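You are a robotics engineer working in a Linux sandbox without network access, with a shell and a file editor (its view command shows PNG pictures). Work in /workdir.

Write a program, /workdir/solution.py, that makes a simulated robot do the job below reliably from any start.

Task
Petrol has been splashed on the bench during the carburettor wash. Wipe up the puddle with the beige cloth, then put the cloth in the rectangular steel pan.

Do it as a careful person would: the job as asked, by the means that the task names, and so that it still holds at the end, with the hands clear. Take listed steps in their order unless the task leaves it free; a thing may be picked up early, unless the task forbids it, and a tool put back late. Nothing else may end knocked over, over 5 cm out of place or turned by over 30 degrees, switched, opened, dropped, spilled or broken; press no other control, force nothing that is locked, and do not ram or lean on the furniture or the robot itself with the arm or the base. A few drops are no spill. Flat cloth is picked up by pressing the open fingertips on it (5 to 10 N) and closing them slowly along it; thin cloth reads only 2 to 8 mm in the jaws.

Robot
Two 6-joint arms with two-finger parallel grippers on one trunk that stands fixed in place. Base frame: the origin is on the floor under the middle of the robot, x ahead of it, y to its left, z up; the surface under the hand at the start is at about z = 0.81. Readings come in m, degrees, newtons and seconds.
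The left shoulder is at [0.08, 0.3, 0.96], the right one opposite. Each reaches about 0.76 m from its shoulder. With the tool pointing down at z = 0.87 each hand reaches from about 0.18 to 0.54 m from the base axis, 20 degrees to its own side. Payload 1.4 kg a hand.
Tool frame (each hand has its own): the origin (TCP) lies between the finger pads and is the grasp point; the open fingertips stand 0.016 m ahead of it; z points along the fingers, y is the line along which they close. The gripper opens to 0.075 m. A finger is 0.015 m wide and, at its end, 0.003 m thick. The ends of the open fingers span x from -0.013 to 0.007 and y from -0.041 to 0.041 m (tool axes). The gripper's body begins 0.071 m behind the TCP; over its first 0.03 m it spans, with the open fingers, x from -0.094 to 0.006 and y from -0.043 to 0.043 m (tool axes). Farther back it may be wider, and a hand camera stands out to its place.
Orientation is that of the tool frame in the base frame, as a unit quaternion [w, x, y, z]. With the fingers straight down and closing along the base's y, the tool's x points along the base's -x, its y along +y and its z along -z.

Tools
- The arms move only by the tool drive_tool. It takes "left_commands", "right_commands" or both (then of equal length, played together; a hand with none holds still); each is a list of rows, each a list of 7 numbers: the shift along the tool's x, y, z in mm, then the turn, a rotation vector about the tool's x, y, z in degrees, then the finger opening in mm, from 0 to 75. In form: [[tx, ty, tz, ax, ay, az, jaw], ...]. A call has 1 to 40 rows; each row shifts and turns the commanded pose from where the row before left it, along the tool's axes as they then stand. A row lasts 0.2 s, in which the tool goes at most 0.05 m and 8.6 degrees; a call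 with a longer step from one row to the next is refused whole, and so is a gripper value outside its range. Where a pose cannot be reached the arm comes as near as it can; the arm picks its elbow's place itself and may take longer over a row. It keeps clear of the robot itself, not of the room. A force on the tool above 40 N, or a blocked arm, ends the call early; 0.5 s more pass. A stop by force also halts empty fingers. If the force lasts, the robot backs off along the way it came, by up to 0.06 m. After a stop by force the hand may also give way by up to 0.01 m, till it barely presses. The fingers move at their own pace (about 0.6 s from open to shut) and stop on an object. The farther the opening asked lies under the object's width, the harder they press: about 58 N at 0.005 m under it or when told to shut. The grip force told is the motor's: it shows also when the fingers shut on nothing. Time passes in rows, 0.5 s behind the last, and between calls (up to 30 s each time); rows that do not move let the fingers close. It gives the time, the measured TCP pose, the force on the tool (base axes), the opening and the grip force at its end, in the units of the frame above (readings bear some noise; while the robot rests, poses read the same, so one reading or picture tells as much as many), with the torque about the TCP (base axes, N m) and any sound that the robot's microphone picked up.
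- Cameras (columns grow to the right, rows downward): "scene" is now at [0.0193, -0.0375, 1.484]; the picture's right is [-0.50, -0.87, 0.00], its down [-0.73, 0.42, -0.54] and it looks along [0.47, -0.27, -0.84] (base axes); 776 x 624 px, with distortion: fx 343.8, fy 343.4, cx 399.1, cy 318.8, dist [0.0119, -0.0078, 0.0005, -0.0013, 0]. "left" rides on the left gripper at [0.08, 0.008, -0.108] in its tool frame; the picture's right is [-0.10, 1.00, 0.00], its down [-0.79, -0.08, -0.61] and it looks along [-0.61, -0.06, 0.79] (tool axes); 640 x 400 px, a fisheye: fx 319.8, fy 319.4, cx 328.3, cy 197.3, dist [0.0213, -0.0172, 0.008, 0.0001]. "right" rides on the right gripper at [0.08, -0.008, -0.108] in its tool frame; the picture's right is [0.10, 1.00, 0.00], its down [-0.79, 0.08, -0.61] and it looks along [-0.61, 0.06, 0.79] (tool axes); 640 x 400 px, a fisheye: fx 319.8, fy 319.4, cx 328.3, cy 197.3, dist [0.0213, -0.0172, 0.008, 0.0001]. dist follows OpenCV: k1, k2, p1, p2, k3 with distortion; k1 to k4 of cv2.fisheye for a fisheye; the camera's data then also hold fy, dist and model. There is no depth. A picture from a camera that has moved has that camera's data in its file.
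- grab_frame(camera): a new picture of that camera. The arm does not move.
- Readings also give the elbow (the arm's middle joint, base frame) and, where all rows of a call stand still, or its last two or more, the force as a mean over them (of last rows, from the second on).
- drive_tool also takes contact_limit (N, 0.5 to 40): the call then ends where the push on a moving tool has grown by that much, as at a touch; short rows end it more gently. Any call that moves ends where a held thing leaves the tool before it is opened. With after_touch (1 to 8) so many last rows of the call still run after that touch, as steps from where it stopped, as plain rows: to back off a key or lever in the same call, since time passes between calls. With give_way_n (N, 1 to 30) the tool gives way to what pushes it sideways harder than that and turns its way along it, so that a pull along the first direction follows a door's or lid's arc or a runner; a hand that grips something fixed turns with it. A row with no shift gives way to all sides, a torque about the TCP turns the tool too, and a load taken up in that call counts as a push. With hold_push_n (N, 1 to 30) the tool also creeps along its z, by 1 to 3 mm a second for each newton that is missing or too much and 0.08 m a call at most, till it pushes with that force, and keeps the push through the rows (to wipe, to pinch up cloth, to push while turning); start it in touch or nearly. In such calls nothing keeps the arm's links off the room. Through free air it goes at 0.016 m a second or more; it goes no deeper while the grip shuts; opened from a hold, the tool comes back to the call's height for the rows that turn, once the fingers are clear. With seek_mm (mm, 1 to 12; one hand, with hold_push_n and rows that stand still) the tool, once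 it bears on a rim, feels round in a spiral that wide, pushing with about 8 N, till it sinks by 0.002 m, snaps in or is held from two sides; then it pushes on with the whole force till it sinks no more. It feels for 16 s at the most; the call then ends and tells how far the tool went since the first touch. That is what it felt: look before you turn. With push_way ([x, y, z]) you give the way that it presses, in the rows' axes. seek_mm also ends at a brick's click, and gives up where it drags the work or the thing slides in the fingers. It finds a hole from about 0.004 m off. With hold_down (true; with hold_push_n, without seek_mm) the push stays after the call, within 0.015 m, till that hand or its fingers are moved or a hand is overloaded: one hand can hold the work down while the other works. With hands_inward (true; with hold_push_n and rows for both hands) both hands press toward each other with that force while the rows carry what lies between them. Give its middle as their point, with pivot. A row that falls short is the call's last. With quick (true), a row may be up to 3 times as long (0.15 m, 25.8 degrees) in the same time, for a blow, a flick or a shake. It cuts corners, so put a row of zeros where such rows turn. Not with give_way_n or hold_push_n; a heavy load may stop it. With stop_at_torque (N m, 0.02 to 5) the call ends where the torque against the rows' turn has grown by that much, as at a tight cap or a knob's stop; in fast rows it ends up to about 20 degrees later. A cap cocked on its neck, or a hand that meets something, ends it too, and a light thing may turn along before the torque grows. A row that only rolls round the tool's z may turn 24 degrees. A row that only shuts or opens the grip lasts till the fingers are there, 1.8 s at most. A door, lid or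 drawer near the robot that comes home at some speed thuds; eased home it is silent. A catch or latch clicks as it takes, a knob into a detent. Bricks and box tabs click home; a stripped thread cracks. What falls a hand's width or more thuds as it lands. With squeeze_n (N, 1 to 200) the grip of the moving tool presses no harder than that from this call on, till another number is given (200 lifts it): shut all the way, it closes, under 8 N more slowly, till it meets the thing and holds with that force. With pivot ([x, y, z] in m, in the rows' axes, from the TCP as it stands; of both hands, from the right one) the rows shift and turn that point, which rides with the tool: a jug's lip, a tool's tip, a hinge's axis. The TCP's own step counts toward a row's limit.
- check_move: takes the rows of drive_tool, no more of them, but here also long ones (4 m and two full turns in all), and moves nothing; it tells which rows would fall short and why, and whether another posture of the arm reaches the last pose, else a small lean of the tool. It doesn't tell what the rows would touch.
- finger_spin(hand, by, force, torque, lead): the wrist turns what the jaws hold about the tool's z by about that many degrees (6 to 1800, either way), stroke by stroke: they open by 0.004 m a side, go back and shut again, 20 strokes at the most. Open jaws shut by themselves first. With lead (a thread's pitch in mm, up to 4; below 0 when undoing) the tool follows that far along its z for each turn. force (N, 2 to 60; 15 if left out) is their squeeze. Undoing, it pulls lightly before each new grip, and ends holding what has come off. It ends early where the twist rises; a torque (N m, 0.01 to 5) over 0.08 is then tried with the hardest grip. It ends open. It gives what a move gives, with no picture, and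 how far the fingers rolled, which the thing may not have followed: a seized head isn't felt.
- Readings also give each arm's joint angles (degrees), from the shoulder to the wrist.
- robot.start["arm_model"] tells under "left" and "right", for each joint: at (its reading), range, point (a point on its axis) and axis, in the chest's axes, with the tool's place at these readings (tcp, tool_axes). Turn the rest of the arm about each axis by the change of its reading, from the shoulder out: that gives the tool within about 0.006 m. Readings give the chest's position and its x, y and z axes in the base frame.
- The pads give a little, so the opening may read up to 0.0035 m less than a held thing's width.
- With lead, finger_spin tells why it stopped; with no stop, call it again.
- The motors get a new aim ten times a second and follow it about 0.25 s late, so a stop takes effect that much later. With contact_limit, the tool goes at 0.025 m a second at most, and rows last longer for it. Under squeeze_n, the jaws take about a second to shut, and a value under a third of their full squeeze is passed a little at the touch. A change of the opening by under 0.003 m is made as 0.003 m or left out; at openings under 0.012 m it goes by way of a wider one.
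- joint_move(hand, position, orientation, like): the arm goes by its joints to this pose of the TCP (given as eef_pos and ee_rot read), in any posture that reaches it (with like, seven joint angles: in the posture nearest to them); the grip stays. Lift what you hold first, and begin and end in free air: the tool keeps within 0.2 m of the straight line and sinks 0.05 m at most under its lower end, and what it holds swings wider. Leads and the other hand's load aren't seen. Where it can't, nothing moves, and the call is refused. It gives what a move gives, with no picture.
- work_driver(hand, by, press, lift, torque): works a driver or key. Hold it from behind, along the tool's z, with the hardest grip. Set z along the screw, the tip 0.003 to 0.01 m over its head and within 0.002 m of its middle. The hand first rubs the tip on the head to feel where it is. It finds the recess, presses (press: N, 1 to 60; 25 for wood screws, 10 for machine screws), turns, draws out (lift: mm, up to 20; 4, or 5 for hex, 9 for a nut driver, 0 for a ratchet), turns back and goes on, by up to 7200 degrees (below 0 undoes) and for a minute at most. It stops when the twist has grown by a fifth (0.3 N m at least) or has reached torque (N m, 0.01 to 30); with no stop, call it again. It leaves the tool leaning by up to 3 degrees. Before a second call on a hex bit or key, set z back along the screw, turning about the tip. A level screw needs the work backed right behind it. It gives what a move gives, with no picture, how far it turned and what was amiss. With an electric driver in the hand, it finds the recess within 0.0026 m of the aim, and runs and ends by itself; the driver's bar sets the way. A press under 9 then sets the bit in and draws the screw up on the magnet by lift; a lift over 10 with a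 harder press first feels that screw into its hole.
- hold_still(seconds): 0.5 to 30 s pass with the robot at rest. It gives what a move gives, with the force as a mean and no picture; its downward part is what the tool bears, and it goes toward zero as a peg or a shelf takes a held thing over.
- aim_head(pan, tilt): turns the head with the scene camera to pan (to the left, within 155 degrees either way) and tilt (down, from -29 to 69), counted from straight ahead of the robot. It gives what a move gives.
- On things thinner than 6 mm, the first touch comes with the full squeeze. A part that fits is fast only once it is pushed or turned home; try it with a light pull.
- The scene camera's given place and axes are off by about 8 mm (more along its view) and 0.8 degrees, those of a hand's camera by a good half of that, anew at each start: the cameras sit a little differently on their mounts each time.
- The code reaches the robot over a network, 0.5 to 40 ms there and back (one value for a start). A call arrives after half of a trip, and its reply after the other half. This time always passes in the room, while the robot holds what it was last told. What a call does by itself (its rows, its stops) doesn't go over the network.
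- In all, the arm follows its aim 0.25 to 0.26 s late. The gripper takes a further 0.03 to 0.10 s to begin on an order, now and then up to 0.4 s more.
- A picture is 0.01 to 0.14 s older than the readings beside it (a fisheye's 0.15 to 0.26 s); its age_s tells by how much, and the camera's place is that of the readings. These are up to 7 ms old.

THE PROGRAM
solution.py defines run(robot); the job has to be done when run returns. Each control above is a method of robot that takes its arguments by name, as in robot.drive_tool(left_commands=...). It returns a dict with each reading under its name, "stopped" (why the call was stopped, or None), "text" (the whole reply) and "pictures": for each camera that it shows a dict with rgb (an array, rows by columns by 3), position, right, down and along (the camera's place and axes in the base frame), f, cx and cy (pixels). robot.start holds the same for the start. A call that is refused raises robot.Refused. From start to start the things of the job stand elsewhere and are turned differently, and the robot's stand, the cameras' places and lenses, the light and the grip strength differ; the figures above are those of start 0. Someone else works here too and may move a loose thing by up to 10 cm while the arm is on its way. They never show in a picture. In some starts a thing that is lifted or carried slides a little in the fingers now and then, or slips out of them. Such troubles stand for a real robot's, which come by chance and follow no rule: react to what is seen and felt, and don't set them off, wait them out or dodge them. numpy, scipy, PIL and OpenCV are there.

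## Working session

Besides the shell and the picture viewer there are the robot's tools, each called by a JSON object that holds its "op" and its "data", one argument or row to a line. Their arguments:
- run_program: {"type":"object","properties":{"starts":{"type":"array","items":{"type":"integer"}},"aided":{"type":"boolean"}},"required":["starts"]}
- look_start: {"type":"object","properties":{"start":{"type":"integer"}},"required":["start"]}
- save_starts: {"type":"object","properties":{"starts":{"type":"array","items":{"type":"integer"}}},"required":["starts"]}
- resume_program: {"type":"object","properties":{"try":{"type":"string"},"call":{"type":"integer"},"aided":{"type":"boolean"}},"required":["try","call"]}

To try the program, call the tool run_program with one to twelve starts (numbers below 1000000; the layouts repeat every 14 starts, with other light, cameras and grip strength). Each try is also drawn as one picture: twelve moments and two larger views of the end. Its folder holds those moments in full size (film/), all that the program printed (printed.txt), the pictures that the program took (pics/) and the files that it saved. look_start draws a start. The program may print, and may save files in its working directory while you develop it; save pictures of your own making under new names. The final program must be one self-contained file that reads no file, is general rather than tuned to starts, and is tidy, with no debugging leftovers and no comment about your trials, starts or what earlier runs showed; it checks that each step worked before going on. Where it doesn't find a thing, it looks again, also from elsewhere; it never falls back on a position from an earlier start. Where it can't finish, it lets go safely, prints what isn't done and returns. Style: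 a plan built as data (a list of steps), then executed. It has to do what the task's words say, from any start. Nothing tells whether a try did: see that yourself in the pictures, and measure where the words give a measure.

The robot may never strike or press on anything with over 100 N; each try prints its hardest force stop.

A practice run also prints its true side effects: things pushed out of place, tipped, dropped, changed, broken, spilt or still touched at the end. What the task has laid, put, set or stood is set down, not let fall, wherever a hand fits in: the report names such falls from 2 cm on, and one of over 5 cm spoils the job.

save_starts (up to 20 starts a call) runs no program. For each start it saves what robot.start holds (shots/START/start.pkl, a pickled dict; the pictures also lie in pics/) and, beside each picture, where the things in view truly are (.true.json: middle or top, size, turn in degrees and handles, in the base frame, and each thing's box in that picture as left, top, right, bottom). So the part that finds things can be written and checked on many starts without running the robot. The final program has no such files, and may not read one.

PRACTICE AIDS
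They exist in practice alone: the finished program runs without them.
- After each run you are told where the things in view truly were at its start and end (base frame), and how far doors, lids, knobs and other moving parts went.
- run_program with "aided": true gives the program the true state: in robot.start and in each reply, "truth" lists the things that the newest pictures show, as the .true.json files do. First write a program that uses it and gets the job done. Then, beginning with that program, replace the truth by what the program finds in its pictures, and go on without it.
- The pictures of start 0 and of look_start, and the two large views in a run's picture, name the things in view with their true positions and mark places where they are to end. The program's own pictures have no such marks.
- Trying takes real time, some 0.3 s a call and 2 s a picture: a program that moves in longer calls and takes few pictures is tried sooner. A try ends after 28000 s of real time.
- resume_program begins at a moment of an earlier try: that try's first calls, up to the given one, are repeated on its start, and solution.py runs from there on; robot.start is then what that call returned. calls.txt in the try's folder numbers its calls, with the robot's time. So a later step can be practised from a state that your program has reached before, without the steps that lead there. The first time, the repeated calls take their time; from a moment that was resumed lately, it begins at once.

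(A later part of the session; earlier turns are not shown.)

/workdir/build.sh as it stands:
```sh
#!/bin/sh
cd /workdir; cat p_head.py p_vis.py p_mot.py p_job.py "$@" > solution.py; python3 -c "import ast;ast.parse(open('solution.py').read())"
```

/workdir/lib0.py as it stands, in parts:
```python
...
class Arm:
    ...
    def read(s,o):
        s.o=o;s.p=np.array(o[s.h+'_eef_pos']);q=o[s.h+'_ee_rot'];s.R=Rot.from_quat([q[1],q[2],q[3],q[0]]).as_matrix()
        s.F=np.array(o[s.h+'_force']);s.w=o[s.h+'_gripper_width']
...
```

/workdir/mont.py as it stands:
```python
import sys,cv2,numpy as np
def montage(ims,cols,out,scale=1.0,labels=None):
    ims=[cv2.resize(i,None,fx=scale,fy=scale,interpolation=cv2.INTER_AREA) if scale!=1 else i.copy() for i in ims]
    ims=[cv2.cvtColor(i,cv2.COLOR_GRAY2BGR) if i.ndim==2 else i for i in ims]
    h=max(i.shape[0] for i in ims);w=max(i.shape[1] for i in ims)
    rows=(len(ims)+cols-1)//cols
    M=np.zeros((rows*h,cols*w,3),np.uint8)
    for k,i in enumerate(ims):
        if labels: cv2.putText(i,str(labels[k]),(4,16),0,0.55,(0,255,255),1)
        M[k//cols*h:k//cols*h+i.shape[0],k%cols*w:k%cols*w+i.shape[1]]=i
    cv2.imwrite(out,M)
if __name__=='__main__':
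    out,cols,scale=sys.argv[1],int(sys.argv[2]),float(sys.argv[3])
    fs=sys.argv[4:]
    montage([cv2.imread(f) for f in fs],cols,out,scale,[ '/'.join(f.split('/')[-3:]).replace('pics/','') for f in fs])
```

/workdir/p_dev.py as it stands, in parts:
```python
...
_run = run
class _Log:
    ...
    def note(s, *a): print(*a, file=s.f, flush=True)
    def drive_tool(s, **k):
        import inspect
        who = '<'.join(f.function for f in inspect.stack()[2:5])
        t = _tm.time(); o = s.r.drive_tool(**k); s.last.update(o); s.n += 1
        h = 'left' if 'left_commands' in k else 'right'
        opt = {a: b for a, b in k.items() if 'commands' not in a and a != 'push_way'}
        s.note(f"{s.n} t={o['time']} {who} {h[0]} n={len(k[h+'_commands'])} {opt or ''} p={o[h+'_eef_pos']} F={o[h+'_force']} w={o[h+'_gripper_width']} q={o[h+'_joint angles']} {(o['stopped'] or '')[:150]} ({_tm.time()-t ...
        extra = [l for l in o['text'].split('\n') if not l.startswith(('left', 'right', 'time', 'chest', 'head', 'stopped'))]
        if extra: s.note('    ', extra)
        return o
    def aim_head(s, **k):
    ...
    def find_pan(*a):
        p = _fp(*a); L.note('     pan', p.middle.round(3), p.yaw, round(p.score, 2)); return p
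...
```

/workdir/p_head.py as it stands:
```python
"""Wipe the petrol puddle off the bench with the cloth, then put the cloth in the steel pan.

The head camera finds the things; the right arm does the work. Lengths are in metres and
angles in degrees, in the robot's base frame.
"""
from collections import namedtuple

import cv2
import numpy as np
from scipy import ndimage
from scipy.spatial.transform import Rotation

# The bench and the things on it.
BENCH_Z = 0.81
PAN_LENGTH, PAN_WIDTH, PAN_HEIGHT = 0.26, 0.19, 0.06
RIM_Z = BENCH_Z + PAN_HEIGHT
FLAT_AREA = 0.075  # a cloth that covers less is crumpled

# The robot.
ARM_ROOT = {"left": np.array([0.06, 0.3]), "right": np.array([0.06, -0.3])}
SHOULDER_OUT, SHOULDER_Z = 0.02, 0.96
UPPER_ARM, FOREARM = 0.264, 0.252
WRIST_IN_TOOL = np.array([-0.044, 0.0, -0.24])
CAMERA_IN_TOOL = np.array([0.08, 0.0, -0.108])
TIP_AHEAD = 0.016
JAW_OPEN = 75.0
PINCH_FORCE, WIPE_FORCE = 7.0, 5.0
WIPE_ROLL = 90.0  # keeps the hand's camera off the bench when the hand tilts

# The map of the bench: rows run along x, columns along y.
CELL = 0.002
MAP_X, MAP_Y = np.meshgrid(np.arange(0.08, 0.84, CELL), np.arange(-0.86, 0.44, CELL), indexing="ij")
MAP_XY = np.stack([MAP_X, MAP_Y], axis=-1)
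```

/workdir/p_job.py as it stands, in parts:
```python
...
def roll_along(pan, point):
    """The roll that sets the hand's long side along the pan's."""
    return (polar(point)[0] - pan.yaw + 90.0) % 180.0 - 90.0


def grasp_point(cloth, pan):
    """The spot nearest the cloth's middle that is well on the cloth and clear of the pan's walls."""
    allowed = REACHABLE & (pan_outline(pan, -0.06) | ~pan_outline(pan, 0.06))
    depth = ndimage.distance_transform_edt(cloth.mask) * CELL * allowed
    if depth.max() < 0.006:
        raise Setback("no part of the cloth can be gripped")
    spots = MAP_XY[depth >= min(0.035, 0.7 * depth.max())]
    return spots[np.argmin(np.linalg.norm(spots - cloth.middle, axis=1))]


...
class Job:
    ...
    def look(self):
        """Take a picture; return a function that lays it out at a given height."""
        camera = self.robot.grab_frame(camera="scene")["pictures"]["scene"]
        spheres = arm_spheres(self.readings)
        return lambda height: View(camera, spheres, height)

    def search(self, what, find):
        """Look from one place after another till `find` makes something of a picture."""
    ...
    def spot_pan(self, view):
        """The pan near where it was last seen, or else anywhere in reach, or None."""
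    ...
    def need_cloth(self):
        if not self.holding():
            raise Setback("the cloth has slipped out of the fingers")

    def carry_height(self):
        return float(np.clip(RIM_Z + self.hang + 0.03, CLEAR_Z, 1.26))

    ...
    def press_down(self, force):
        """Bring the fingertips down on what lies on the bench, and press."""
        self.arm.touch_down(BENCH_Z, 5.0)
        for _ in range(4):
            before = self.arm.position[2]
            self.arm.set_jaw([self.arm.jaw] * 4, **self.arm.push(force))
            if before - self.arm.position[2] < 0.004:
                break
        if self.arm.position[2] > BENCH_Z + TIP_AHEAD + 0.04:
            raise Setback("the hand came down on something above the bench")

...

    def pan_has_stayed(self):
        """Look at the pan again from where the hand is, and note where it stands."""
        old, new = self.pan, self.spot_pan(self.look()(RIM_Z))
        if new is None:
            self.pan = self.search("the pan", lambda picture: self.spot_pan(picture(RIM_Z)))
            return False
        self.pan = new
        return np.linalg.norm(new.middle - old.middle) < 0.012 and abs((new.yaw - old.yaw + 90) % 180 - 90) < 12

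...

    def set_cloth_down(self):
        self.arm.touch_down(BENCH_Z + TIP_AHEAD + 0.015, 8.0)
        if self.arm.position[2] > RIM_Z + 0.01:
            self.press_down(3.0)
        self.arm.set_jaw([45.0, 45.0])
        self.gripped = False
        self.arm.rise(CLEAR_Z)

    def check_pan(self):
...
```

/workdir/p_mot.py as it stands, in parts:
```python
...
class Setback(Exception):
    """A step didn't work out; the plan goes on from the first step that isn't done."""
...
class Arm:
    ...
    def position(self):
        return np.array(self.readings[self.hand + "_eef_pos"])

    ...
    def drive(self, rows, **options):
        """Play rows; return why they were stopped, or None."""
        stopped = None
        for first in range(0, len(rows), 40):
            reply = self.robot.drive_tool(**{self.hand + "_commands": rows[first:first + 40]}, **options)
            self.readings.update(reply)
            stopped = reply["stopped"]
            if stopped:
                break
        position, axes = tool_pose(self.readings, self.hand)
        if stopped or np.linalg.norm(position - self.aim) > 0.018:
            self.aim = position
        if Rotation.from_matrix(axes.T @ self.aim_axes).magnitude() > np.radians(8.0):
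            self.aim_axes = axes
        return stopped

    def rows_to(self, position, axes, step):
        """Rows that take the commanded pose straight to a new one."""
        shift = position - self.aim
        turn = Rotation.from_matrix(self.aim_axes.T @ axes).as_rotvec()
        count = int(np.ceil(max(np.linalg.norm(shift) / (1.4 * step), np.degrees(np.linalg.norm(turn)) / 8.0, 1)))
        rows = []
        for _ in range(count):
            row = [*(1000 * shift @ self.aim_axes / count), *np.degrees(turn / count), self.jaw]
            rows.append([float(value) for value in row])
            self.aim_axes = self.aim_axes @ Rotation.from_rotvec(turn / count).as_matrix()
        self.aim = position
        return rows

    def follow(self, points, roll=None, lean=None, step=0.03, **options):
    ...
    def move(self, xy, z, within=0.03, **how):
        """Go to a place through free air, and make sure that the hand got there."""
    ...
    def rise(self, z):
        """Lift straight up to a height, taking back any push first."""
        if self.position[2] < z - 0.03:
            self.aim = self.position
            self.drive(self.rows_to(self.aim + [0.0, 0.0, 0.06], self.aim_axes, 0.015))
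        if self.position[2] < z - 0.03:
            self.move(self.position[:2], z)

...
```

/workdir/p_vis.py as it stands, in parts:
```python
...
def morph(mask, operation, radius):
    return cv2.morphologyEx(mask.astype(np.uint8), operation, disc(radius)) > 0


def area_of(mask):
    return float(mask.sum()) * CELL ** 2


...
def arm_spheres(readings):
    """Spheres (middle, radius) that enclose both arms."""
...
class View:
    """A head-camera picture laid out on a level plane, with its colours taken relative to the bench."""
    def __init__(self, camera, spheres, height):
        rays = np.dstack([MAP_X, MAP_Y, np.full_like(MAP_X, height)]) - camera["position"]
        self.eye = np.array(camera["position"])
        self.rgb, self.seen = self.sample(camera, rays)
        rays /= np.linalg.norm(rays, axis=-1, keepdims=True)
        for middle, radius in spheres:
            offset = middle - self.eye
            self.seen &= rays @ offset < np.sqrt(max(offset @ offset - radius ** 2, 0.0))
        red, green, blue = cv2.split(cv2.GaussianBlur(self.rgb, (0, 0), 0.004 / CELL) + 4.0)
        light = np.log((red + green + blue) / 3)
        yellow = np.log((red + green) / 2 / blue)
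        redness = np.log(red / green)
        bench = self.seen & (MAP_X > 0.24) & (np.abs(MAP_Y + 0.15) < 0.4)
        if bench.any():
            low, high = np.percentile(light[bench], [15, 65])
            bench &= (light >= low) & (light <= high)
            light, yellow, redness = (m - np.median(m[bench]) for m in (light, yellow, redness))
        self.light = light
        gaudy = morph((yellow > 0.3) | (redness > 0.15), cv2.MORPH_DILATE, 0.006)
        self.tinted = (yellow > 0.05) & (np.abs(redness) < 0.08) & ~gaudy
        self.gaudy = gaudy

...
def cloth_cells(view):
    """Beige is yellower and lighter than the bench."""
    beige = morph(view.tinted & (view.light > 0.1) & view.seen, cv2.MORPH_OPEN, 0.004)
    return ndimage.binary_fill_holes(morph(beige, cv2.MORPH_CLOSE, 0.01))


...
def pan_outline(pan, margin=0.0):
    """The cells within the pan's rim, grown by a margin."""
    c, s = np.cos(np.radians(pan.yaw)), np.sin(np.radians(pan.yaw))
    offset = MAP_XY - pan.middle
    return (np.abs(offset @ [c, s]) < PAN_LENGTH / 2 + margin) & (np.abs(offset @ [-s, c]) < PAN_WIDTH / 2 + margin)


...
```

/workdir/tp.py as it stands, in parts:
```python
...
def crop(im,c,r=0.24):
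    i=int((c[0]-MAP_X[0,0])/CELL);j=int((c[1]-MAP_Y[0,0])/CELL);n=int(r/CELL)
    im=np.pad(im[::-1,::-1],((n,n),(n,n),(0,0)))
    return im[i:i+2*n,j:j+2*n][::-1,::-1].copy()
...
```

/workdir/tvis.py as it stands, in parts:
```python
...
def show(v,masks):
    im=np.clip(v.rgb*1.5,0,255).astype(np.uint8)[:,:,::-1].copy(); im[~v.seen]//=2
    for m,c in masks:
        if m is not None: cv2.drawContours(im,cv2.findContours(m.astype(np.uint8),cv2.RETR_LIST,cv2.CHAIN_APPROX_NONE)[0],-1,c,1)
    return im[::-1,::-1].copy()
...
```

```bash
cd /workdir && cat tp.py && ls runs | tail -8 && cat runs/007_start0/log.txt | cut -c1-330
```

```text
from tvis import *
import sys
def crop(im,c,r=0.24):
    i=int((c[0]-MAP_X[0,0])/CELL);j=int((c[1]-MAP_Y[0,0])/CELL);n=int(r/CELL)
    im=np.pad(im[::-1,::-1],((n,n),(n,n),(0,0)))
    return im[i:i+2*n,j:j+2*n][::-1,::-1].copy()
if __name__=='__main__':
  ims=[];lab=[]
  for r in sys.argv[1:]:
    P=pickle.load(open(f'runs/{r}/pics.pkl','rb')); p0=None;n=0
    for k,o in enumerate(P):
        if p0 is not None and not('pan_has' in o['who'] or k==len(P)-1): continue
        if n>=5 and k<len(P)-1: continue
        n+=1
        v=View(o['pictures']['scene'],arm_spheres(o),RIM_Z)
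        p=find_pan(v,np.array([.4,-.3]),.36) if p0 is None else find_pan(v,p0.middle,0.13)
        p0=p0 or p
        ims.append(crop(show(v,[(pan_outline(p),(255,0,0)),(cloth_cells(v),(0,255,0))]),p0.middle)); lab.append(f'{r[4:]} {k} {p.score:.2f}')
    while n<6: ims.append(np.zeros((10,10,3),np.uint8));lab.append('');n+=1
  montage(ims,6,'viz/a.png',1.2,lab)
006_start5
006_start6
006_start7
006_start8
007_start0
007_start2
007_start3
007_start4
1 t=1.2 rise<park_left_arm<run l n=3  p=[0.3011, 0.3025, 0.9445] F=[0.3, 0.7, -3.7] w=0.0751 q=[-0.3, 4.7, 0.0, 108.0, 68.6, 90.3, -0.3]  (1s)
2 t=2.1 follow<move<rise l n=2  p=[0.3006, 0.3029, 0.9857] F=[-1.2, 0.4, -3.3] w=0.0751 q=[-0.5, 3.3, 0.0, 100.0, 77.3, 90.2, -0.1]  (1s)
3 t=3.8 follow<move<park_left_arm l n=6  p=[0.2246, 0.415, 0.9985] F=[4.9, 1.5, 3.8] w=0.0751 q=[-34.9, -6.0, 0.0, 106.0, 79.9, 90.2, 0.4]  (1s)
4 t=5.0 rise<search<find_puddle r n=3  p=[0.3965, -0.2969, 0.9389] F=[0.1, 0.4, -1.6] w=0.0751 q=[0.4, 25.2, 0.0, 83.2, 72.4, 89.6, -0.3]  (1s)
5 t=6.5 follow<move<rise r n=5  p=[0.3977, -0.2964, 1.0749] F=[-4.8, -1.0, -4.9] w=0.0751 q=[0.6, 12.9, 0.0, 67.4, 82.9, 90.0, -0.1]  (1s)
6 t=9.4 follow<move<search r n=12  p=[0.1721, -0.5708, 1.08] F=[1.2, -2.7, 1.9] w=0.0751 q=[-67.3, 2.8, 0.0, 77.8, 82.4, 90.3, 0.2]  (3s)
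7 head {'pan': -25.0, 'tilt': 60.0}
8 picture 0 search<find_puddle
     pan [ 0.37  -0.528] 119.0 0.95
9 t=12.8 follow<move<search r n=1  p=[0.1716, -0.5702, 1.0797] F=[1.3, -3.6, 2.9] w=0.0751 q=[-67.3, 2.7, 0.0, 78.0, 82.4, 90.4, 0.2]  (2s)
10 picture 1 search<pick_up_cloth
     pan [ 0.37  -0.528] 119.0 0.94
11 t=17.1 follow<move<pick_up_cloth r n=16  p=[0.4284, -0.1743, 1.0811] F=[-4.0, -1.9, -3.1] w=0.0751 q=[18.8, 22.2, 0.0, 54.0, 82.5, 90.1, 0.3]  (3s)
12 t=19.2 follow<move<pick_up_cloth r n=8  p=[0.4323, -0.1729, 0.8651] F=[1.4, 1.0, 3.1] w=0.0751 q=[18.9, 39.6, 0.0, 77.3, 62.2, 90.1, 0.1]  (2s)
13 picture 2 pick_up_cloth<run
14 t=21.9 touch_down<press_down<pick_up_cloth r n=9 {'contact_limit': 5.0} p=[0.4307, -0.1737, 0.8326] F=[2.6, 1.7, 1.2] w=0.0751 q=[18.8, 41.9, 0.0, 81.1, 56.7, 90.1, 0.1] stopped in row 9 (right hand): the force on the tool changed by as much as was asked; the commanded pose now lies on the row's line, as far along as t (7s)
15 t=23.3 set_jaw<press_down<pick_up_cloth r n=4 {'hold_push_n': 7.0} p=[0.4312, -0.1728, 0.8286] F=[1.7, -0.4, 5.2] w=0.0751 q=[18.9, 42.0, 0.0, 81.9, 55.4, 90.1, 0.1]  (7s)
16 t=24.6 set_jaw<press_down<pick_up_cloth r n=4 {'hold_push_n': 7.0} p=[0.4312, -0.1727, 0.8281] F=[4.4, 1.2, 8.7] w=0.0751 q=[18.9, 42.0, 0.0, 82.0, 55.3, 90.1, 0.1]  (9s)
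17 t=33.9 set_jaw<pick_up_cloth<run r n=10 {'hold_push_n': 7.0} p=[0.4318, -0.1723, 0.8275] F=[0.0, -0.9, 9.5] w=0.0064 q=[19.0, 41.9, 0.0, 82.3, 54.8, 90.1, 0.1]  (64s)
18 t=35.0 rise<pick_up_cloth<run r n=3  p=[0.4254, -0.1753, 0.8564] F=[-0.3, 0.4, -1.8] w=0.0061 q=[18.9, 40.5, 0.0, 78.1, 62.6, 90.1, 0.0]  (6s)
19 t=37.2 follow<move<rise r n=8  p=[0.4288, -0.1747, 1.0784] F=[-0.5, -0.7, -2.5] w=0.0061 q=[18.8, 24.5, 0.0, 51.0, 85.2, 90.0, 0.0]  (9s)
20 t=40.7 follow<move<wipe r n=15  p=[0.394, -0.2093, 1.1549] F=[4.2, 0.1, 3.3] w=0.0058 q=[6.1, 4.0, 0.0, 64.0, 85.8, 86.1, 81.0]  (16s)
21 t=43.4 follow<move<wipe r n=11  p=[0.4057, -0.0811, 0.8855] F=[1.6, 0.2, 3.0] w=0.0058 q=[25.1, 15.4, 0.0, 113.6, 28.1, 87.3, 83.2]  (13s)
22 t=45.8 touch_down<press_down<wipe r n=11 {'contact_limit': 5.0} p=[0.4165, -0.075, 0.8613] F=[1.3, 0.7, 0.8] w=0.0058 q=[25.1, 18.7, 0.0, 116.8, 18.7, 87.0, 83.2] stopped in row 8 (right hand): the force on the tool changed by as much as was asked; the commanded pose now lies on the row's line, as far along as t (17s)
23 t=47.1 set_jaw<press_down<wipe r n=4 {'hold_push_n': 5.0} p=[0.4183, -0.0745, 0.8586] F=[-0.5, 0.7, 4.3] w=0.0058 q=[25.1, 19.1, 0.0, 117.3, 17.1, 87.0, 83.2]  (10s)
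24 t=54.7 follow<wipe<run r n=35 {'hold_push_n': 5.0} p=[0.4847, 0.1444, 0.8456] F=[2.5, -0.6, 6.7] w=0.0058 q=[42.2, 57.1, 0.0, 58.6, 32.3, 89.9, 85.8]  (65s)
25 t=55.9 rise<wipe<run r n=3  p=[0.4687, 0.1414, 0.867] F=[-8.7, -8.6, -1.5] w=0.0058 q=[42.9, 58.3, 0.0, 48.9, 46.6, 89.7, 85.8]  (9s)
26 t=56.6 follow<move<rise r n=2  p=[0.4701, 0.1479, 0.8911] F=[-5.0, -5.1, 0.6] w=0.0058 q=[42.8, 70.4, 0.0, 19.0, 67.0, 87.9, 85.1]  (5s)
27 t=59.1 follow<move<wipe r n=10  p=[0.3662, 0.001, 1.0798] F=[4.3, 3.5, 3.8] w=0.0058 q=[37.9, 27.5, 0.0, 48.7, 87.6, 87.9, 82.1]  (13s)
28 t=59.9 follow<move<search r n=8  p=[0.3664, -0.0106, 1.0776] F=[4.5, 3.6, 2.2] w=0.0058 q=[36.6, 26.1, 0.0, 51.2, 87.5, 87.9, 81.9]  (3s)
29 t=62.0 follow<move<search r n=8  p=[0.3861, -0.2144, 1.1492] F=[1.8, 1.5, 1.2] w=0.0058 q=[5.2, 0.5, 0.0, 69.6, 83.3, 85.8, 81.4]  (9s)
30 picture 3 search<check_bench
31 t=64.9 follow<move<put_cloth_in_pan r n=11  p=[0.3638, -0.5268, 1.1486] F=[-4.3, 5.3, -9.7] w=0.0058 q=[-40.6, 14.5, 0.0, 50.9, 82.0, 86.8, 22.1]  (11s)
32 picture 4 pan_has_stayed<put_cloth_in_pan
     pan [ 0.368 -0.524] 120.0 0.79
33 t=68.4 follow<move<put_cloth_in_pan r n=12  p=[0.3645, -0.525, 0.9302] F=[3.3, -3.0, 2.0] w=0.0058 q=[-39.5, 25.8, 0.0, 83.4, 63.0, 88.6, 21.6]  (15s)
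34 picture 5 pan_has_stayed<put_cloth_in_pan
     pan [ 0.359 -0.509] 120.0 0.53
     pan [ 0.302 -0.3  ] 0.0 0.62
35 t=71.3 rise<search<pan_has_stayed r n=3  p=[0.3627, -0.5236, 0.9862] F=[-2.7, 1.0, -2.7] w=0.0058 q=[-39.5, 25.9, 0.0, 70.6, 76.1, 88.6, 21.7]  (9s)
36 t=72.5 follow<move<rise r n=3  p=[0.3617, -0.5236, 1.0722] F=[-3.7, 3.7, -5.7] w=0.0058 q=[-39.7, 19.3, 0.0, 60.3, 81.8, 88.4, 21.8]  (4s)
37 t=75.2 follow<move<search r n=11  p=[0.3886, -0.2139, 1.1462] F=[-0.3, -1.1, -2.7] w=0.0058 q=[10.9, 7.1, 0.0, 59.6, 83.2, 87.9, 22.1]  (11s)
38 picture 6 search<pan_has_stayed
     pan [ 0.369 -0.519] 119.0 0.58
39 t=78.4 follow<move<put_cloth_in_pan r n=11  p=[0.3663, -0.5172, 1.1482] F=[-0.8, 1.1, -1.7] w=0.0058 q=[-39.1, 13.2, 0.0, 52.7, 81.4, 87.3, 22.5]  (14s)
40 picture 7 pan_has_stayed<put_cloth_in_pan
     pan [ 0.368 -0.524] 120.0 0.77
41 t=81.8 follow<move<put_cloth_in_pan r n=12  p=[0.3677, -0.5242, 0.9287] F=[0.0, 0.3, 0.0] w=0.0058 q=[-39.2, 25.9, 0.0, 83.6, 62.3, 88.8, 22.7]  (14s)
42 picture 8 pan_has_stayed<put_cloth_in_pan
     pan [ 0.37  -0.523] 120.0 0.55
43 t=86.6 touch_down<set_cloth_down<put_cloth_in_pan r n=16 {'contact_limit': 8.0} p=[0.3718, -0.5259, 0.8627] F=[-0.2, -1.1, 2.8] w=0.0058 q=[-39.0, 28.5, 0.0, 95.2, 46.4, 88.7, 22.8] stopped in row 16 (right hand): the force on the tool changed by as much as was asked; the commanded pose now lies on the row's line, as far alon
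44 t=87.7 set_jaw<set_cloth_down<put_cloth_in_pan r n=2  p=[0.372, -0.5261, 0.8628] F=[-2.5, 1.1, 2.0] w=0.0447 q=[-39.0, 28.5, 0.0, 95.2, 46.4, 88.7, 22.8]  (10s)
45 t=88.8 rise<set_cloth_down<put_cloth_in_pan r n=3  p=[0.3692, -0.5235, 0.9106] F=[-0.3, -0.2, -2.2] w=0.0447 q=[-39.0, 26.3, 0.0, 87.2, 58.0, 88.7, 22.9]  (7s)
46 t=90.6 follow<move<rise r n=6  p=[0.3624, -0.5207, 1.0691] F=[-3.3, 4.5, -5.7] w=0.0447 q=[-39.5, 16.4, 0.0, 65.3, 77.9, 88.2, 22.5]  (4s)
47 t=92.5 follow<move<search r n=7  p=[0.1636, -0.5686, 1.0688] F=[3.2, -6.1, 4.9] w=0.0447 q=[-69.9, -0.3, 0.0, 83.9, 78.4, 87.9, -1.4]  (1s)
48 picture 9 search<check_pan
     pan [ 0.368 -0.529] 119.0 0.71
```

```bash
cd /workdir && ls runs/007_start0; sed -n 25,31p runs/007_start0/calls.txt | cut -c1-600; cat runs/007_start0/printed.txt; cat tvis.py | head -40
```

```text
calls.txt
film
film.png
log.txt
pics
pics.pkl
printed.txt
solution.py
25 55.9 s drive_tool
26 56.6 s drive_tool
27 59.1 s drive_tool
28 59.9 s drive_tool
29 62.0 s drive_tool
30 62.0 s grab_frame
31 64.9 s drive_tool
put the cloth in the pan: the pan has been moved
Done: the puddle is wiped up and the cloth lies in the pan.
import pickle,time,glob,sys
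exec(open('p_head.py').read()+open('p_vis.py').read())
from mont import montage
from geo import loadpic
def tr(o,n): return [t for t in o['truth'] if n in t['name']][0]
def show(v,masks):
    im=np.clip(v.rgb*1.5,0,255).astype(np.uint8)[:,:,::-1].copy(); im[~v.seen]//=2
    for m,c in masks:
        if m is not None: cv2.drawContours(im,cv2.findContours(m.astype(np.uint8),cv2.RETR_LIST,cv2.CHAIN_APPROX_NONE)[0],-1,c,1)
    return im[::-1,::-1].copy()
if __name__=='__main__':
  ims=[]
  for f in sorted(glob.glob('runs/006_*/data.pkl')):
    D=pickle.load(open(f,'rb')); T=tr(D['start'],'pan'); C=tr(D['start'],'cloth')
    print(f[5:16],end=' ')
    for key in ['look','pan']:
        o=D[key]; sp=arm_spheres(o)
        t=time.time()
        v=View(o['pictures']['scene'],sp,RIM_Z); p=find_pan(v,np.array([0.4,-0.3]),0.36); v2=View(o['pictures']['scene'],sp,RIM_Z); v2.seen&=~pan_outline(p,0.012); p2=find_pan(v2,np.array([0.4,-0.3]),0.36)
        print(key,'pan err',((p.middle-T['centre'][:2])*1000).round(),'yaw',(p.yaw-T['yaw']+90)%180-90,'s %.2f/%.2f'%(p.score,p2.score),'%.1fs'%(time.time()-t),end=' | ')
        if key=='look':
            vb=View(o['pictures']['scene'],sp,BENCH_Z); c=find_cloth(vb); w=find_petrol(vb,~pan_outline(p,0.05),0.0005)
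            print('cloth',((c.middle-C['centre'][:2])*1000).round(),'%.4f'%c.area,'puddle',MAP_XY[w].mean(0).round(3),'%.4f'%area_of(w),end=' | ')
    print()
    o=D['cloth']; vc=View(o['pictures']['scene'],arm_spheres(o),BENCH_Z)
    if len(ims)<12: ims+=[show(vb,[(c.mask,(0,255,0)),(w,(0,0,255))]),show(vc,[(cloth_cells(vc),(0,255,0))]),show(v,[(pan_outline(p),(255,0,0))])]
  montage(ims,3,'viz/a.png',0.9)
```

```bash
cd /workdir && cat > tc.py <<'EOF'
from tvis import *
from tp import crop
def edges(v):
    l=np.log(v.rgb.mean(-1)+8.0)
    return cv2.GaussianBlur(l,(0,0),1.0)-cv2.GaussianBlur(l,(0,0),3.0)
ims=[];lab=[]
for r in ['007_start0','007_start2','007_start3','007_start4']:
    P=pickle.load(open(f'runs/{r}/pics.pkl','rb'))
    ks=[k for k,o in enumerate(P) if o['who'].startswith('pan_has')][:2]
    a,b=(View(P[k]['pictures']['scene'],arm_spheres(P[k]),RIM_Z) for k in ks)
    p=find_pan(a,np.array([.35,-.5]),.13)
    use=a.seen&b.seen&~morph(cloth_cells(a)|cloth_cells(b)|a.tinted|b.tinted,cv2.MORPH_DILATE,0.01)&pan_outline(p,0.02)
    ea,eb=edges(a),edges(b)
    def corr(x,y): return (x*y)[use].sum()/np.sqrt((x*x)[use].sum()*(y*y)[use].sum())
    print(r,'area %.4f'%area_of(use),'corr %.2f'%corr(ea,eb),[ '%.2f'%corr(np.roll(ea,s,(0,1)),eb) for s in [(10,0),(0,10),(-10,0),(0,-10),(7,7),(7,-7),(25,0),(0,25)]])
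    ims+=[crop(show(a,[(use,(0,255,0))]),p.middle),crop(show(b,[(use,(0,255,0))]),p.middle)]
montage(ims,4,'viz/a.png',1.6)
EOF
python3 tc.py
```

```text
007_start0 area 0.0222 corr 0.93 ['-0.11', '-0.07', '-0.09', '-0.07', '-0.15', '0.14', '-0.07', '-0.02']
007_start2 area 0.0262 corr 0.87 ['-0.06', '-0.11', '-0.13', '-0.11', '-0.01', '0.13', '-0.00', '-0.04']
007_start3 area 0.0210 corr 0.98 ['0.27', '0.03', '0.43', '0.02', '-0.02', '0.04', '0.18', '0.10']
007_start4 area 0.0155 corr 0.91 ['-0.02', '0.12', '-0.06', '0.12', '-0.06', '-0.15', '0.00', '-0.08']
```

View /workdir/viz/a.png

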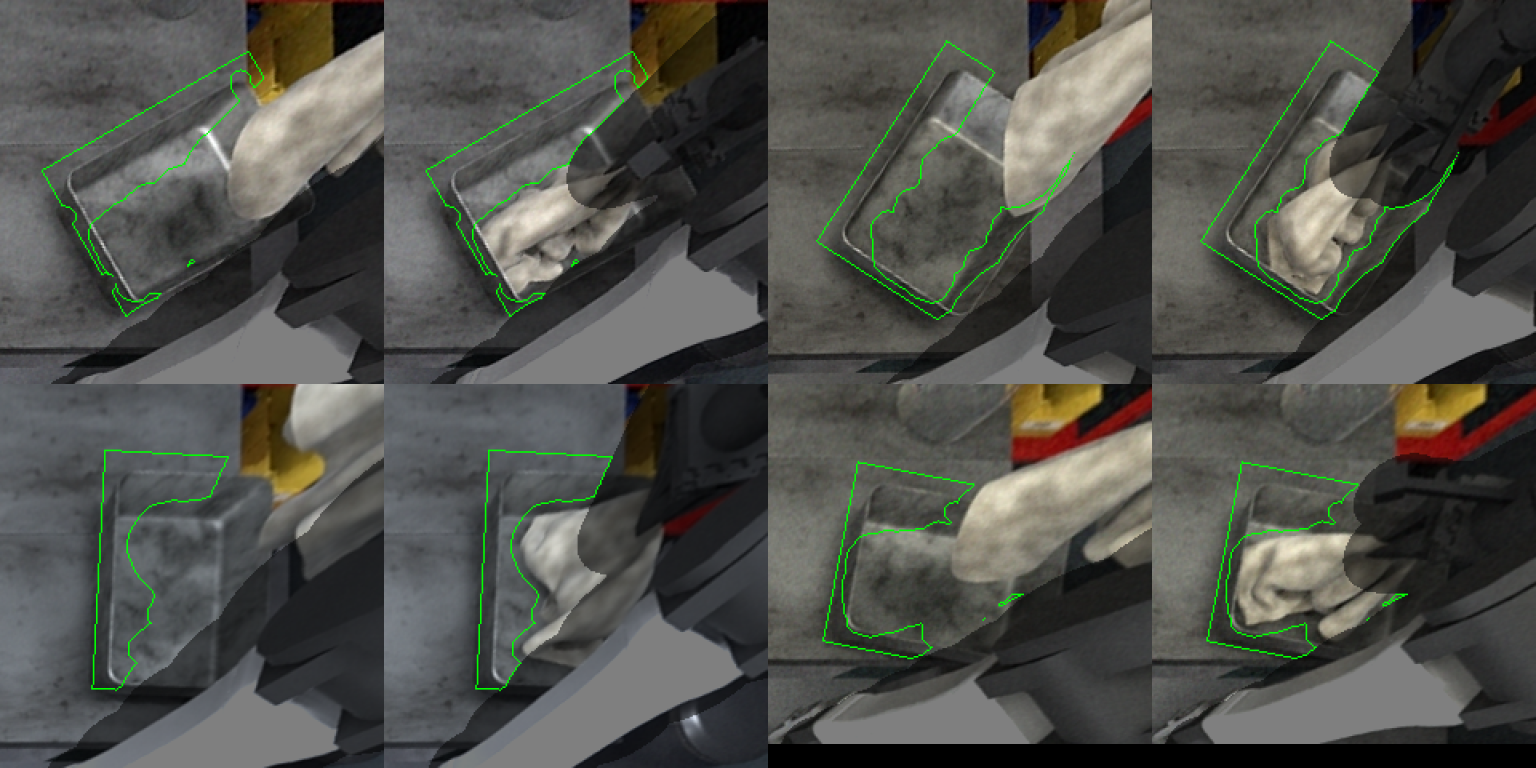

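```bash
cd /workdir && cat > tcol.py <<'EOF'
from tvis import *
from tp import crop
import re
src=open('p_vis.py').read().replace("self.light = light","self.light = light; self.yellow=yellow; self.redness=redness")
exec(src)
def cm(m,lo,hi): return cv2.applyColorMap(np.clip((m-lo)/(hi-lo)*255,0,255).astype(np.uint8),cv2.COLORMAP_JET)[::-1,::-1].copy()
ims=[]
for r in ['007_start0','007_start2','007_start3','007_start4']:
    P=pickle.load(open(f'runs/{r}/pics.pkl','rb'))
    ks=[k for k,o in enumerate(P) if o['who'].startswith('pan_has')][:2]
    for k in ks:
        v=View(P[k]['pictures']['scene'],arm_spheres(P[k]),RIM_Z)
        c=np.array([.35,-.55])
        ims+=[crop(x,c,.2) for x in (show(v,[(cloth_cells(v),(0,255,0))]),cm(v.yellow,-0.1,0.3),cm(v.redness,-0.1,0.1),cm(v.light,-1,1))]
montage(ims,8,'viz/a.png',1.0)
EOF
python3 tcol.py
```

```text
(no output)
```

View /workdir/viz/a.png

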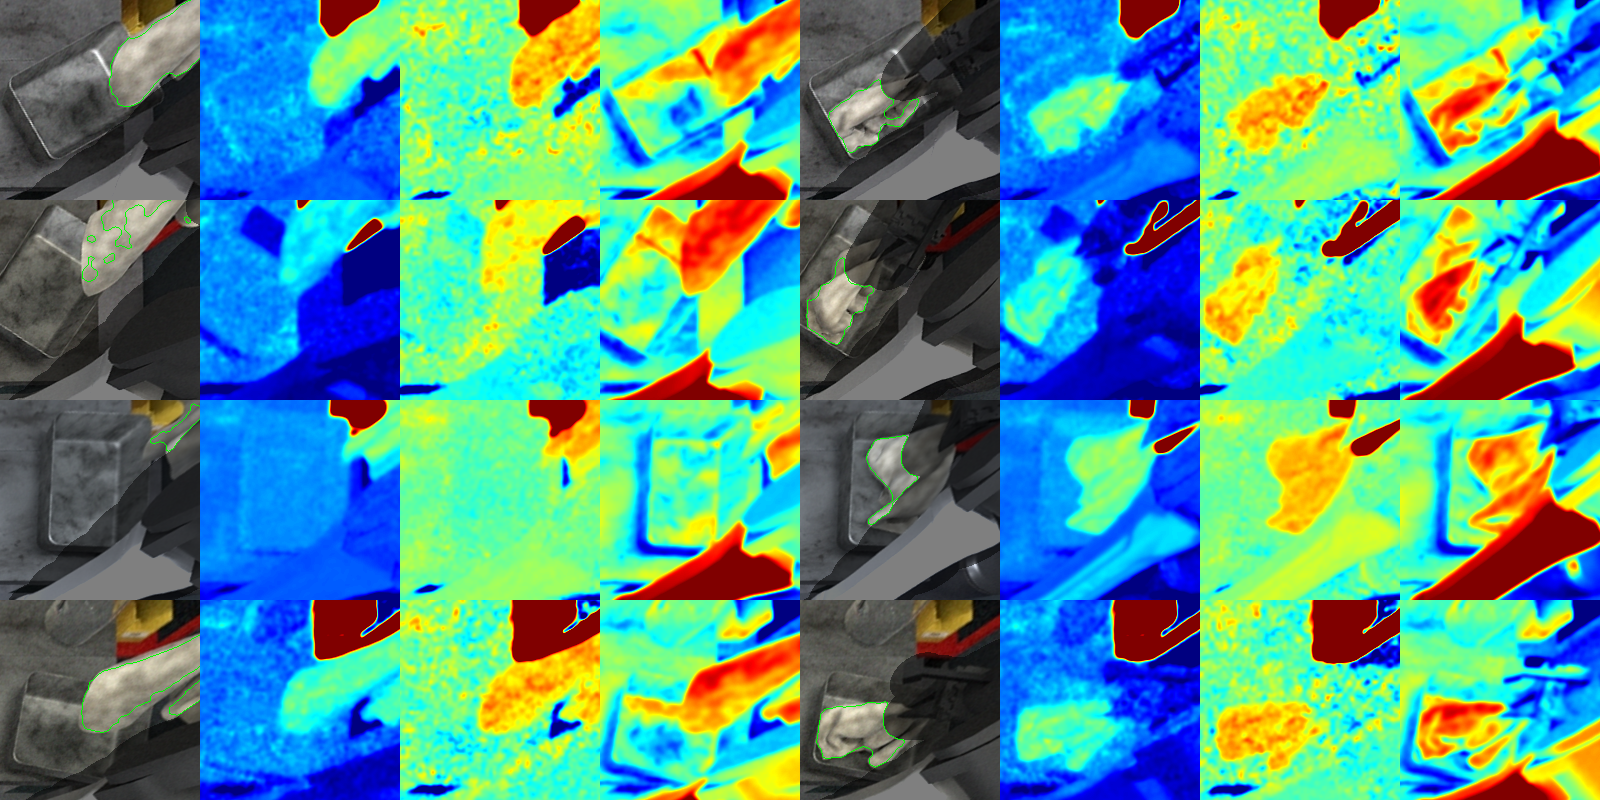

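```bash
cd /workdir && cat > tcol2.py <<'EOF'
from tvis import *
import json,os
src=open('p_vis.py').read().replace("self.light = light","self.light = light; self.yellow=yellow; self.redness=redness")
exec(src)
for s in sorted(int(x) for x in os.listdir('shots') if x.isdigit()):
    o=pickle.load(open(f'shots/{s}/start.pkl','rb'))
    T=json.load(open(glob.glob(f'shots/{s}/pics/*scene.true.json')[0]))
    T=T if isinstance(T,list) else T.get('things',T)
    C=[t for t in T if 'cloth' in t['name']][0]
    c=np.array(C.get('centre',C.get('middle',C.get('top')))[:2])
    v=View(o['pictures']['scene'],arm_spheres(o),BENCH_Z)
    on=(np.abs(MAP_XY-c).max(-1)<0.13)&v.seen
    pud=(np.linalg.norm(MAP_XY-[0.445,c[1]+0.241],axis=-1)<0.03)&v.seen
    bench=(MAP_X>0.22)&(MAP_X<0.7)&(MAP_Y>c[1]-0.1)&(MAP_Y<0.25)&(np.abs(MAP_XY-c).max(-1)>0.19)&(np.linalg.norm(MAP_XY-[0.445,c[1]+0.241],axis=-1)>0.11)&v.seen
    f=lambda m,k,q: np.percentile(m[k],q).round(3) if k.any() else None
    print(s,'cloth y',f(v.yellow,on,[2,50]),'r',f(v.redness,on,[50,98]),'l',f(v.light,on,[2,50]),'| pud y',f(v.yellow,pud,[2,50]),'r',f(v.redness,pud,[50,98]),'l',f(v.light,pud,[50,98]),'| bench y',f(v.yellow,bench,[98,99.9]), 'mean',o['pictures']['scene']['rgb'].mean().round())
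EOF
python3 tcol2.py
```

```text
0 cloth y [0.076 0.094] r [0.037 0.049] l [0.262 0.732] | pud y [0.028 0.09 ] r [0.022 0.035] l [-0.349 -0.123] | bench y [0.018 0.08 ] mean 69.0
1 cloth y [0.072 0.086] r [0.035 0.045] l [0.325 0.735] | pud y [0.062 0.087] r [0.018 0.026] l [-0.348 -0.272] | bench y [0.016 0.031] mean 78.0
2 cloth y [0.075 0.092] r [0.036 0.047] l [0.552 0.744] | pud y [0.062 0.081] r [0.012 0.028] l [-0.42  -0.366] | bench y [0.019 0.034] mean 63.0
3 cloth y [0.089 0.101] r [0.043 0.052] l [0.362 0.724] | pud y [0.084 0.092] r [0.02  0.028] l [-0.387 -0.328] | bench y [0.015 0.024] mean 73.0
4 cloth y [0.072 0.094] r [0.037 0.05 ] l [0.302 0.721] | pud y [0.066 0.084] r [0.018 0.029] l [-0.371 -0.299] | bench y [0.025 0.043] mean 68.0
5 cloth y [0.066 0.088] r [0.035 0.045] l [0.245 0.699] | pud y [0.068 0.081] r [0.017 0.024] l [-0.367 -0.311] | bench y [0.023 0.034] mean 69.0
6 cloth y [0.049 0.089] r [0.037 0.047] l [0.08  0.733] | pud y [0.007 0.092] r [0.016 0.028] l [-0.337 -0.021] | bench y [0.02  0.071] mean 67.0
7 cloth y [0.077 0.091] r [0.038 0.049] l [0.352 0.707] | pud y [0.072 0.09 ] r [0.018 0.035] l [-0.368 -0.31 ] | bench y [0.02  0.031] mean 79.0
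8 cloth y [0.081 0.094] r [0.04 0.05] l [0.561 0.748] | pud y [0.082 0.094] r [0.019 0.024] l [-0.381 -0.33 ] | bench y [0.025 0.036] mean 78.0
10 cloth y [0.007 0.096] r [0.038 0.05 ] l [-0.006  0.709] | pud y [0.013 0.083] r [0.017 0.035] l [-0.36  -0.097] | bench y [0.029 0.062] mean 73.0
11 cloth y [0.084 0.095] r [0.04  0.049] l [0.364 0.704] | pud y [0.081 0.093] r [0.021 0.027] l [-0.381 -0.325] | bench y [0.017 0.027] mean 83.0
12 cloth y [0.067 0.089] r [0.037 0.047] l [0.231 0.693] | pud y [0.065 0.078] r [0.017 0.024] l [-0.355 -0.305] | bench y [0.018 0.03 ] mean 81.0
13 cloth y [-0.016  0.094] r [0.038 0.048] l [-0.099  0.704] | pud y [0.074 0.088] r [0.018 0.026] l [-0.347 -0.301] | bench y [0.016 0.07 ] mean 75.0
14 cloth y [0.047 0.095] r [0.038 0.049] l [0.041 0.711] | pud y [0.081 0.095] r [0.018 0.026] l [-0.352 -0.291] | bench y [0.017 0.027] mean 74.0
15 cloth y [0.063 0.094] r [0.039 0.048] l [0.114 0.702] | pud y [0.072 0.096] r [0.022 0.032] l [-0.37  -0.301] | bench y [0.016 0.03 ] mean 81.0
16 cloth y [0.082 0.093] r [0.04  0.049] l [0.577 0.738] | pud y [0.081 0.095] r [0.023 0.036] l [-0.403 -0.342] | bench y [0.015 0.026] mean 73.0
17 cloth y [0.064 0.089] r [0.032 0.044] l [0.19  0.696] | pud y [0.019 0.084] r [0.018 0.024] l [-0.369 -0.107] | bench y [0.024 0.065] mean 78.0
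18 cloth y [0.051 0.092] r [0.033 0.048] l [0.125 0.718] | pud y [0.07  0.092] r [0.022 0.039] l [-0.361 -0.289] | bench y [0.027 0.066] mean 66.0
19 cloth y [-0.012  0.084] r [0.032 0.042] l [-0.085  0.703] | pud y [0.076 0.088] r [0.018 0.023] l [-0.347 -0.289] | bench y [0.023 0.068] mean 80.0
20 cloth y [0.082 0.094] r [0.038 0.049] l [0.407 0.707] | pud y [0.078 0.101] r [0.028 0.038] l [-0.382 -0.318] | bench y [0.03 0.09] mean 75.0
21 cloth y [0.081 0.095] r [0.037 0.048] l [0.379 0.718] | pud y [0.09  0.103] r [0.025 0.033] l [-0.38  -0.316] | bench y [0.018 0.043] mean 72.0
22 cloth y [0.078 0.09 ] r [0.035 0.047] l [0.529 0.73 ] | pud y [0.075 0.096] r [0.02  0.038] l [-0.373 -0.326] | bench y [0.021 0.043] mean 83.0
24 cloth y [0.078 0.095] r [0.037 0.048] l [0.297 0.707] | pud y [0.083 0.096] r [0.021 0.029] l [-0.4  -0.33] | bench y [0.025 0.07 ] mean 66.0
25 cloth y [0.032 0.094] r [0.039 0.048] l [-0.039  0.708] | pud y [0.054 0.096] r [0.021 0.032] l [-0.378 -0.278] | bench y [0.017 0.025] mean 74.0
26 cloth y [0.079 0.093] r [0.037 0.048] l [0.317 0.722] | pud y [0.075 0.089] r [0.021 0.027] l [-0.338 -0.29 ] | bench y [0.016 0.026] mean 84.0
27 cloth y [0.08  0.096] r [0.039 0.052] l [0.351 0.709] | pud y [0.032 0.096] r [0.023 0.038] l [-0.36  -0.225] | bench y [0.026 0.079] mean 77.0
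```

```bash
cd /workdir && python3 - <<'EOF'
import re
v=open('p_vis.py').read()
v=v.replace("""        self.light = light
        gaudy = morph((yellow > 0.3) | (redness > 0.15), cv2.MORPH_DILATE, 0.006)
        self.tinted = (yellow > 0.05) & (np.abs(redness) < 0.08) & ~gaudy
        self.gaudy = gaudy
""","""        self.light = light
        self.gaudy = morph((yellow > 0.3) | (redness > 0.15), cv2.MORPH_DILATE, 0.006)
        self.tinted = (yellow > np.where(light > 0.5, 0.03, 0.05)) & (np.abs(redness) < 0.08) & ~self.gaudy
""")
v+='''

def looks_the_same(before, after, region):
    """Whether the edges in a region, where neither an arm nor the cloth hides them, have stayed put."""
    shown = region & before.seen & after.seen & ~morph(before.tinted | after.tinted, cv2.MORPH_DILATE, 0.01)
    if area_of(shown) < 0.003:
        return True
    lights = (np.log(view.rgb.mean(axis=-1) + 8.0) for view in (before, after))
    edges = [(cv2.GaussianBlur(light, (0, 0), 1.0) - cv2.GaussianBlur(light, (0, 0), 3.0))[shown] for light in lights]
    return np.corrcoef(*edges)[0, 1] > 0.5
'''
open('p_vis.py','w').write(v)

m=open('p_mot.py').read()
m=m.replace("""        if Rotation.from_matrix(axes.T @ self.aim_axes).magnitude() > np.radians(8.0):
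""","""        if not options and Rotation.from_matrix(axes.T @ self.aim_axes).magnitude() > np.radians(8.0):
""")
m=m.replace("""        axes = self.aim_axes
        stopped = self.drive(self.rows_to(np.append(self.aim[:2], z), axes, 0.004), contact_limit=force)
        return stopped
""","""        self.drive(self.rows_to(np.append(self.aim[:2], z), self.aim_axes, 0.004), contact_limit=force)
""")
open('p_mot.py','w').write(m)

j=open('p_job.py').read()
a=j.index("    def pan_has_stayed"); b=j.index("    def set_cloth_down")
j=j[:a]+'''    def hover_over_pan(self):
        """Hang the cloth over the pan's middle, following the pan if it is moved; return the last view."""
        self.arm.rise(self.carry_height())
        for _ in range(4):
            old = self.pan
            self.arm.move(old.middle, self.carry_height(), within=0.012, lean=8.0, roll=roll_along(old, old.middle))
            self.need_cloth()
            view = self.look()(RIM_Z)
            seen = self.spot_pan(view)
            self.pan = seen or self.search("the pan", lambda picture: self.spot_pan(picture(RIM_Z)))
            if seen and np.linalg.norm(seen.middle - old.middle) < 0.012 and abs(angle_between(seen, old)) < 12:
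                return view
        raise Setback("the pan is not where it was seen")

    def put_cloth_in_pan(self):
        from_above = self.hover_over_pan()
        self.arm.move(self.pan.middle, RIM_Z + 0.06, step=0.02)
        if not looks_the_same(from_above, self.look()(RIM_Z), pan_outline(self.pan, 0.02)):
            raise Setback("the pan has been moved")
        self.set_cloth_down()
        self.check_pan()

'''+j[b:]
j=j.replace('''def grasp_point(''','''def angle_between(pan, other):
    return (pan.yaw - other.yaw + 90.0) % 180.0 - 90.0


def grasp_point(''')
j=j.replace("if self.arm.position[2] > BENCH_Z + TIP_AHEAD + 0.04:","if self.arm.position[2] > RIM_Z + 0.008:")
open('p_job.py','w').write(j)

d=open('p_dev.py').read()
d=d.replace("""        extra = [l for l in o['text'].split('\\n') if not l.startswith(('left', 'right', 'time', 'chest', 'head', 'stopped'))]
""","""        extra = [l for l in o['text'].split('\\n') if l.split(':')[0] not in o or l.startswith('stopped')]
""")
d=d.replace("""    _run(L)""","""    global looks_the_same
    _ls = looks_the_same
    def looks_the_same(*a):
        r = _ls(*a); L.note('     same', r); return r
    _run(L)""")
open('p_dev.py','w').write(d)
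EOF
./build.sh p_dev.py; python3 - <<'EOF'
import pickle
P=pickle.load(open('/workdir/runs/007_start0/pics.pkl','rb'))
print(P[3].keys()); print(P[3]['text'])
EOF
```

```text
dict_keys(['stopped', 'text', 'time', 'left_eef_pos', 'left_ee_rot', 'left_force', 'left_ft_torque', 'left_gripper_width', 'left_finger_force', 'left_joint angles', 'left_elbow', 'right_eef_pos', 'right_ee_rot', 'right_force', 'right_ft_torque', 'right_gripper_width', 'right_finger_force', 'right_joint angles', 'right_elbow', 'chest position', 'chest axes', 'head pan, tilt', 'pictures', 'arm_model', "left joints allow a turn about the tool's z of", "right joints allow a turn about the tool's z of", 'left_mean force', 'right_mean force', 'stopped in row 9 (right hand)', 'stopped in row 8 (right hand)', 'right hand out of reach, approached as far as the arm can', 'taken', 'who'])
taken
```

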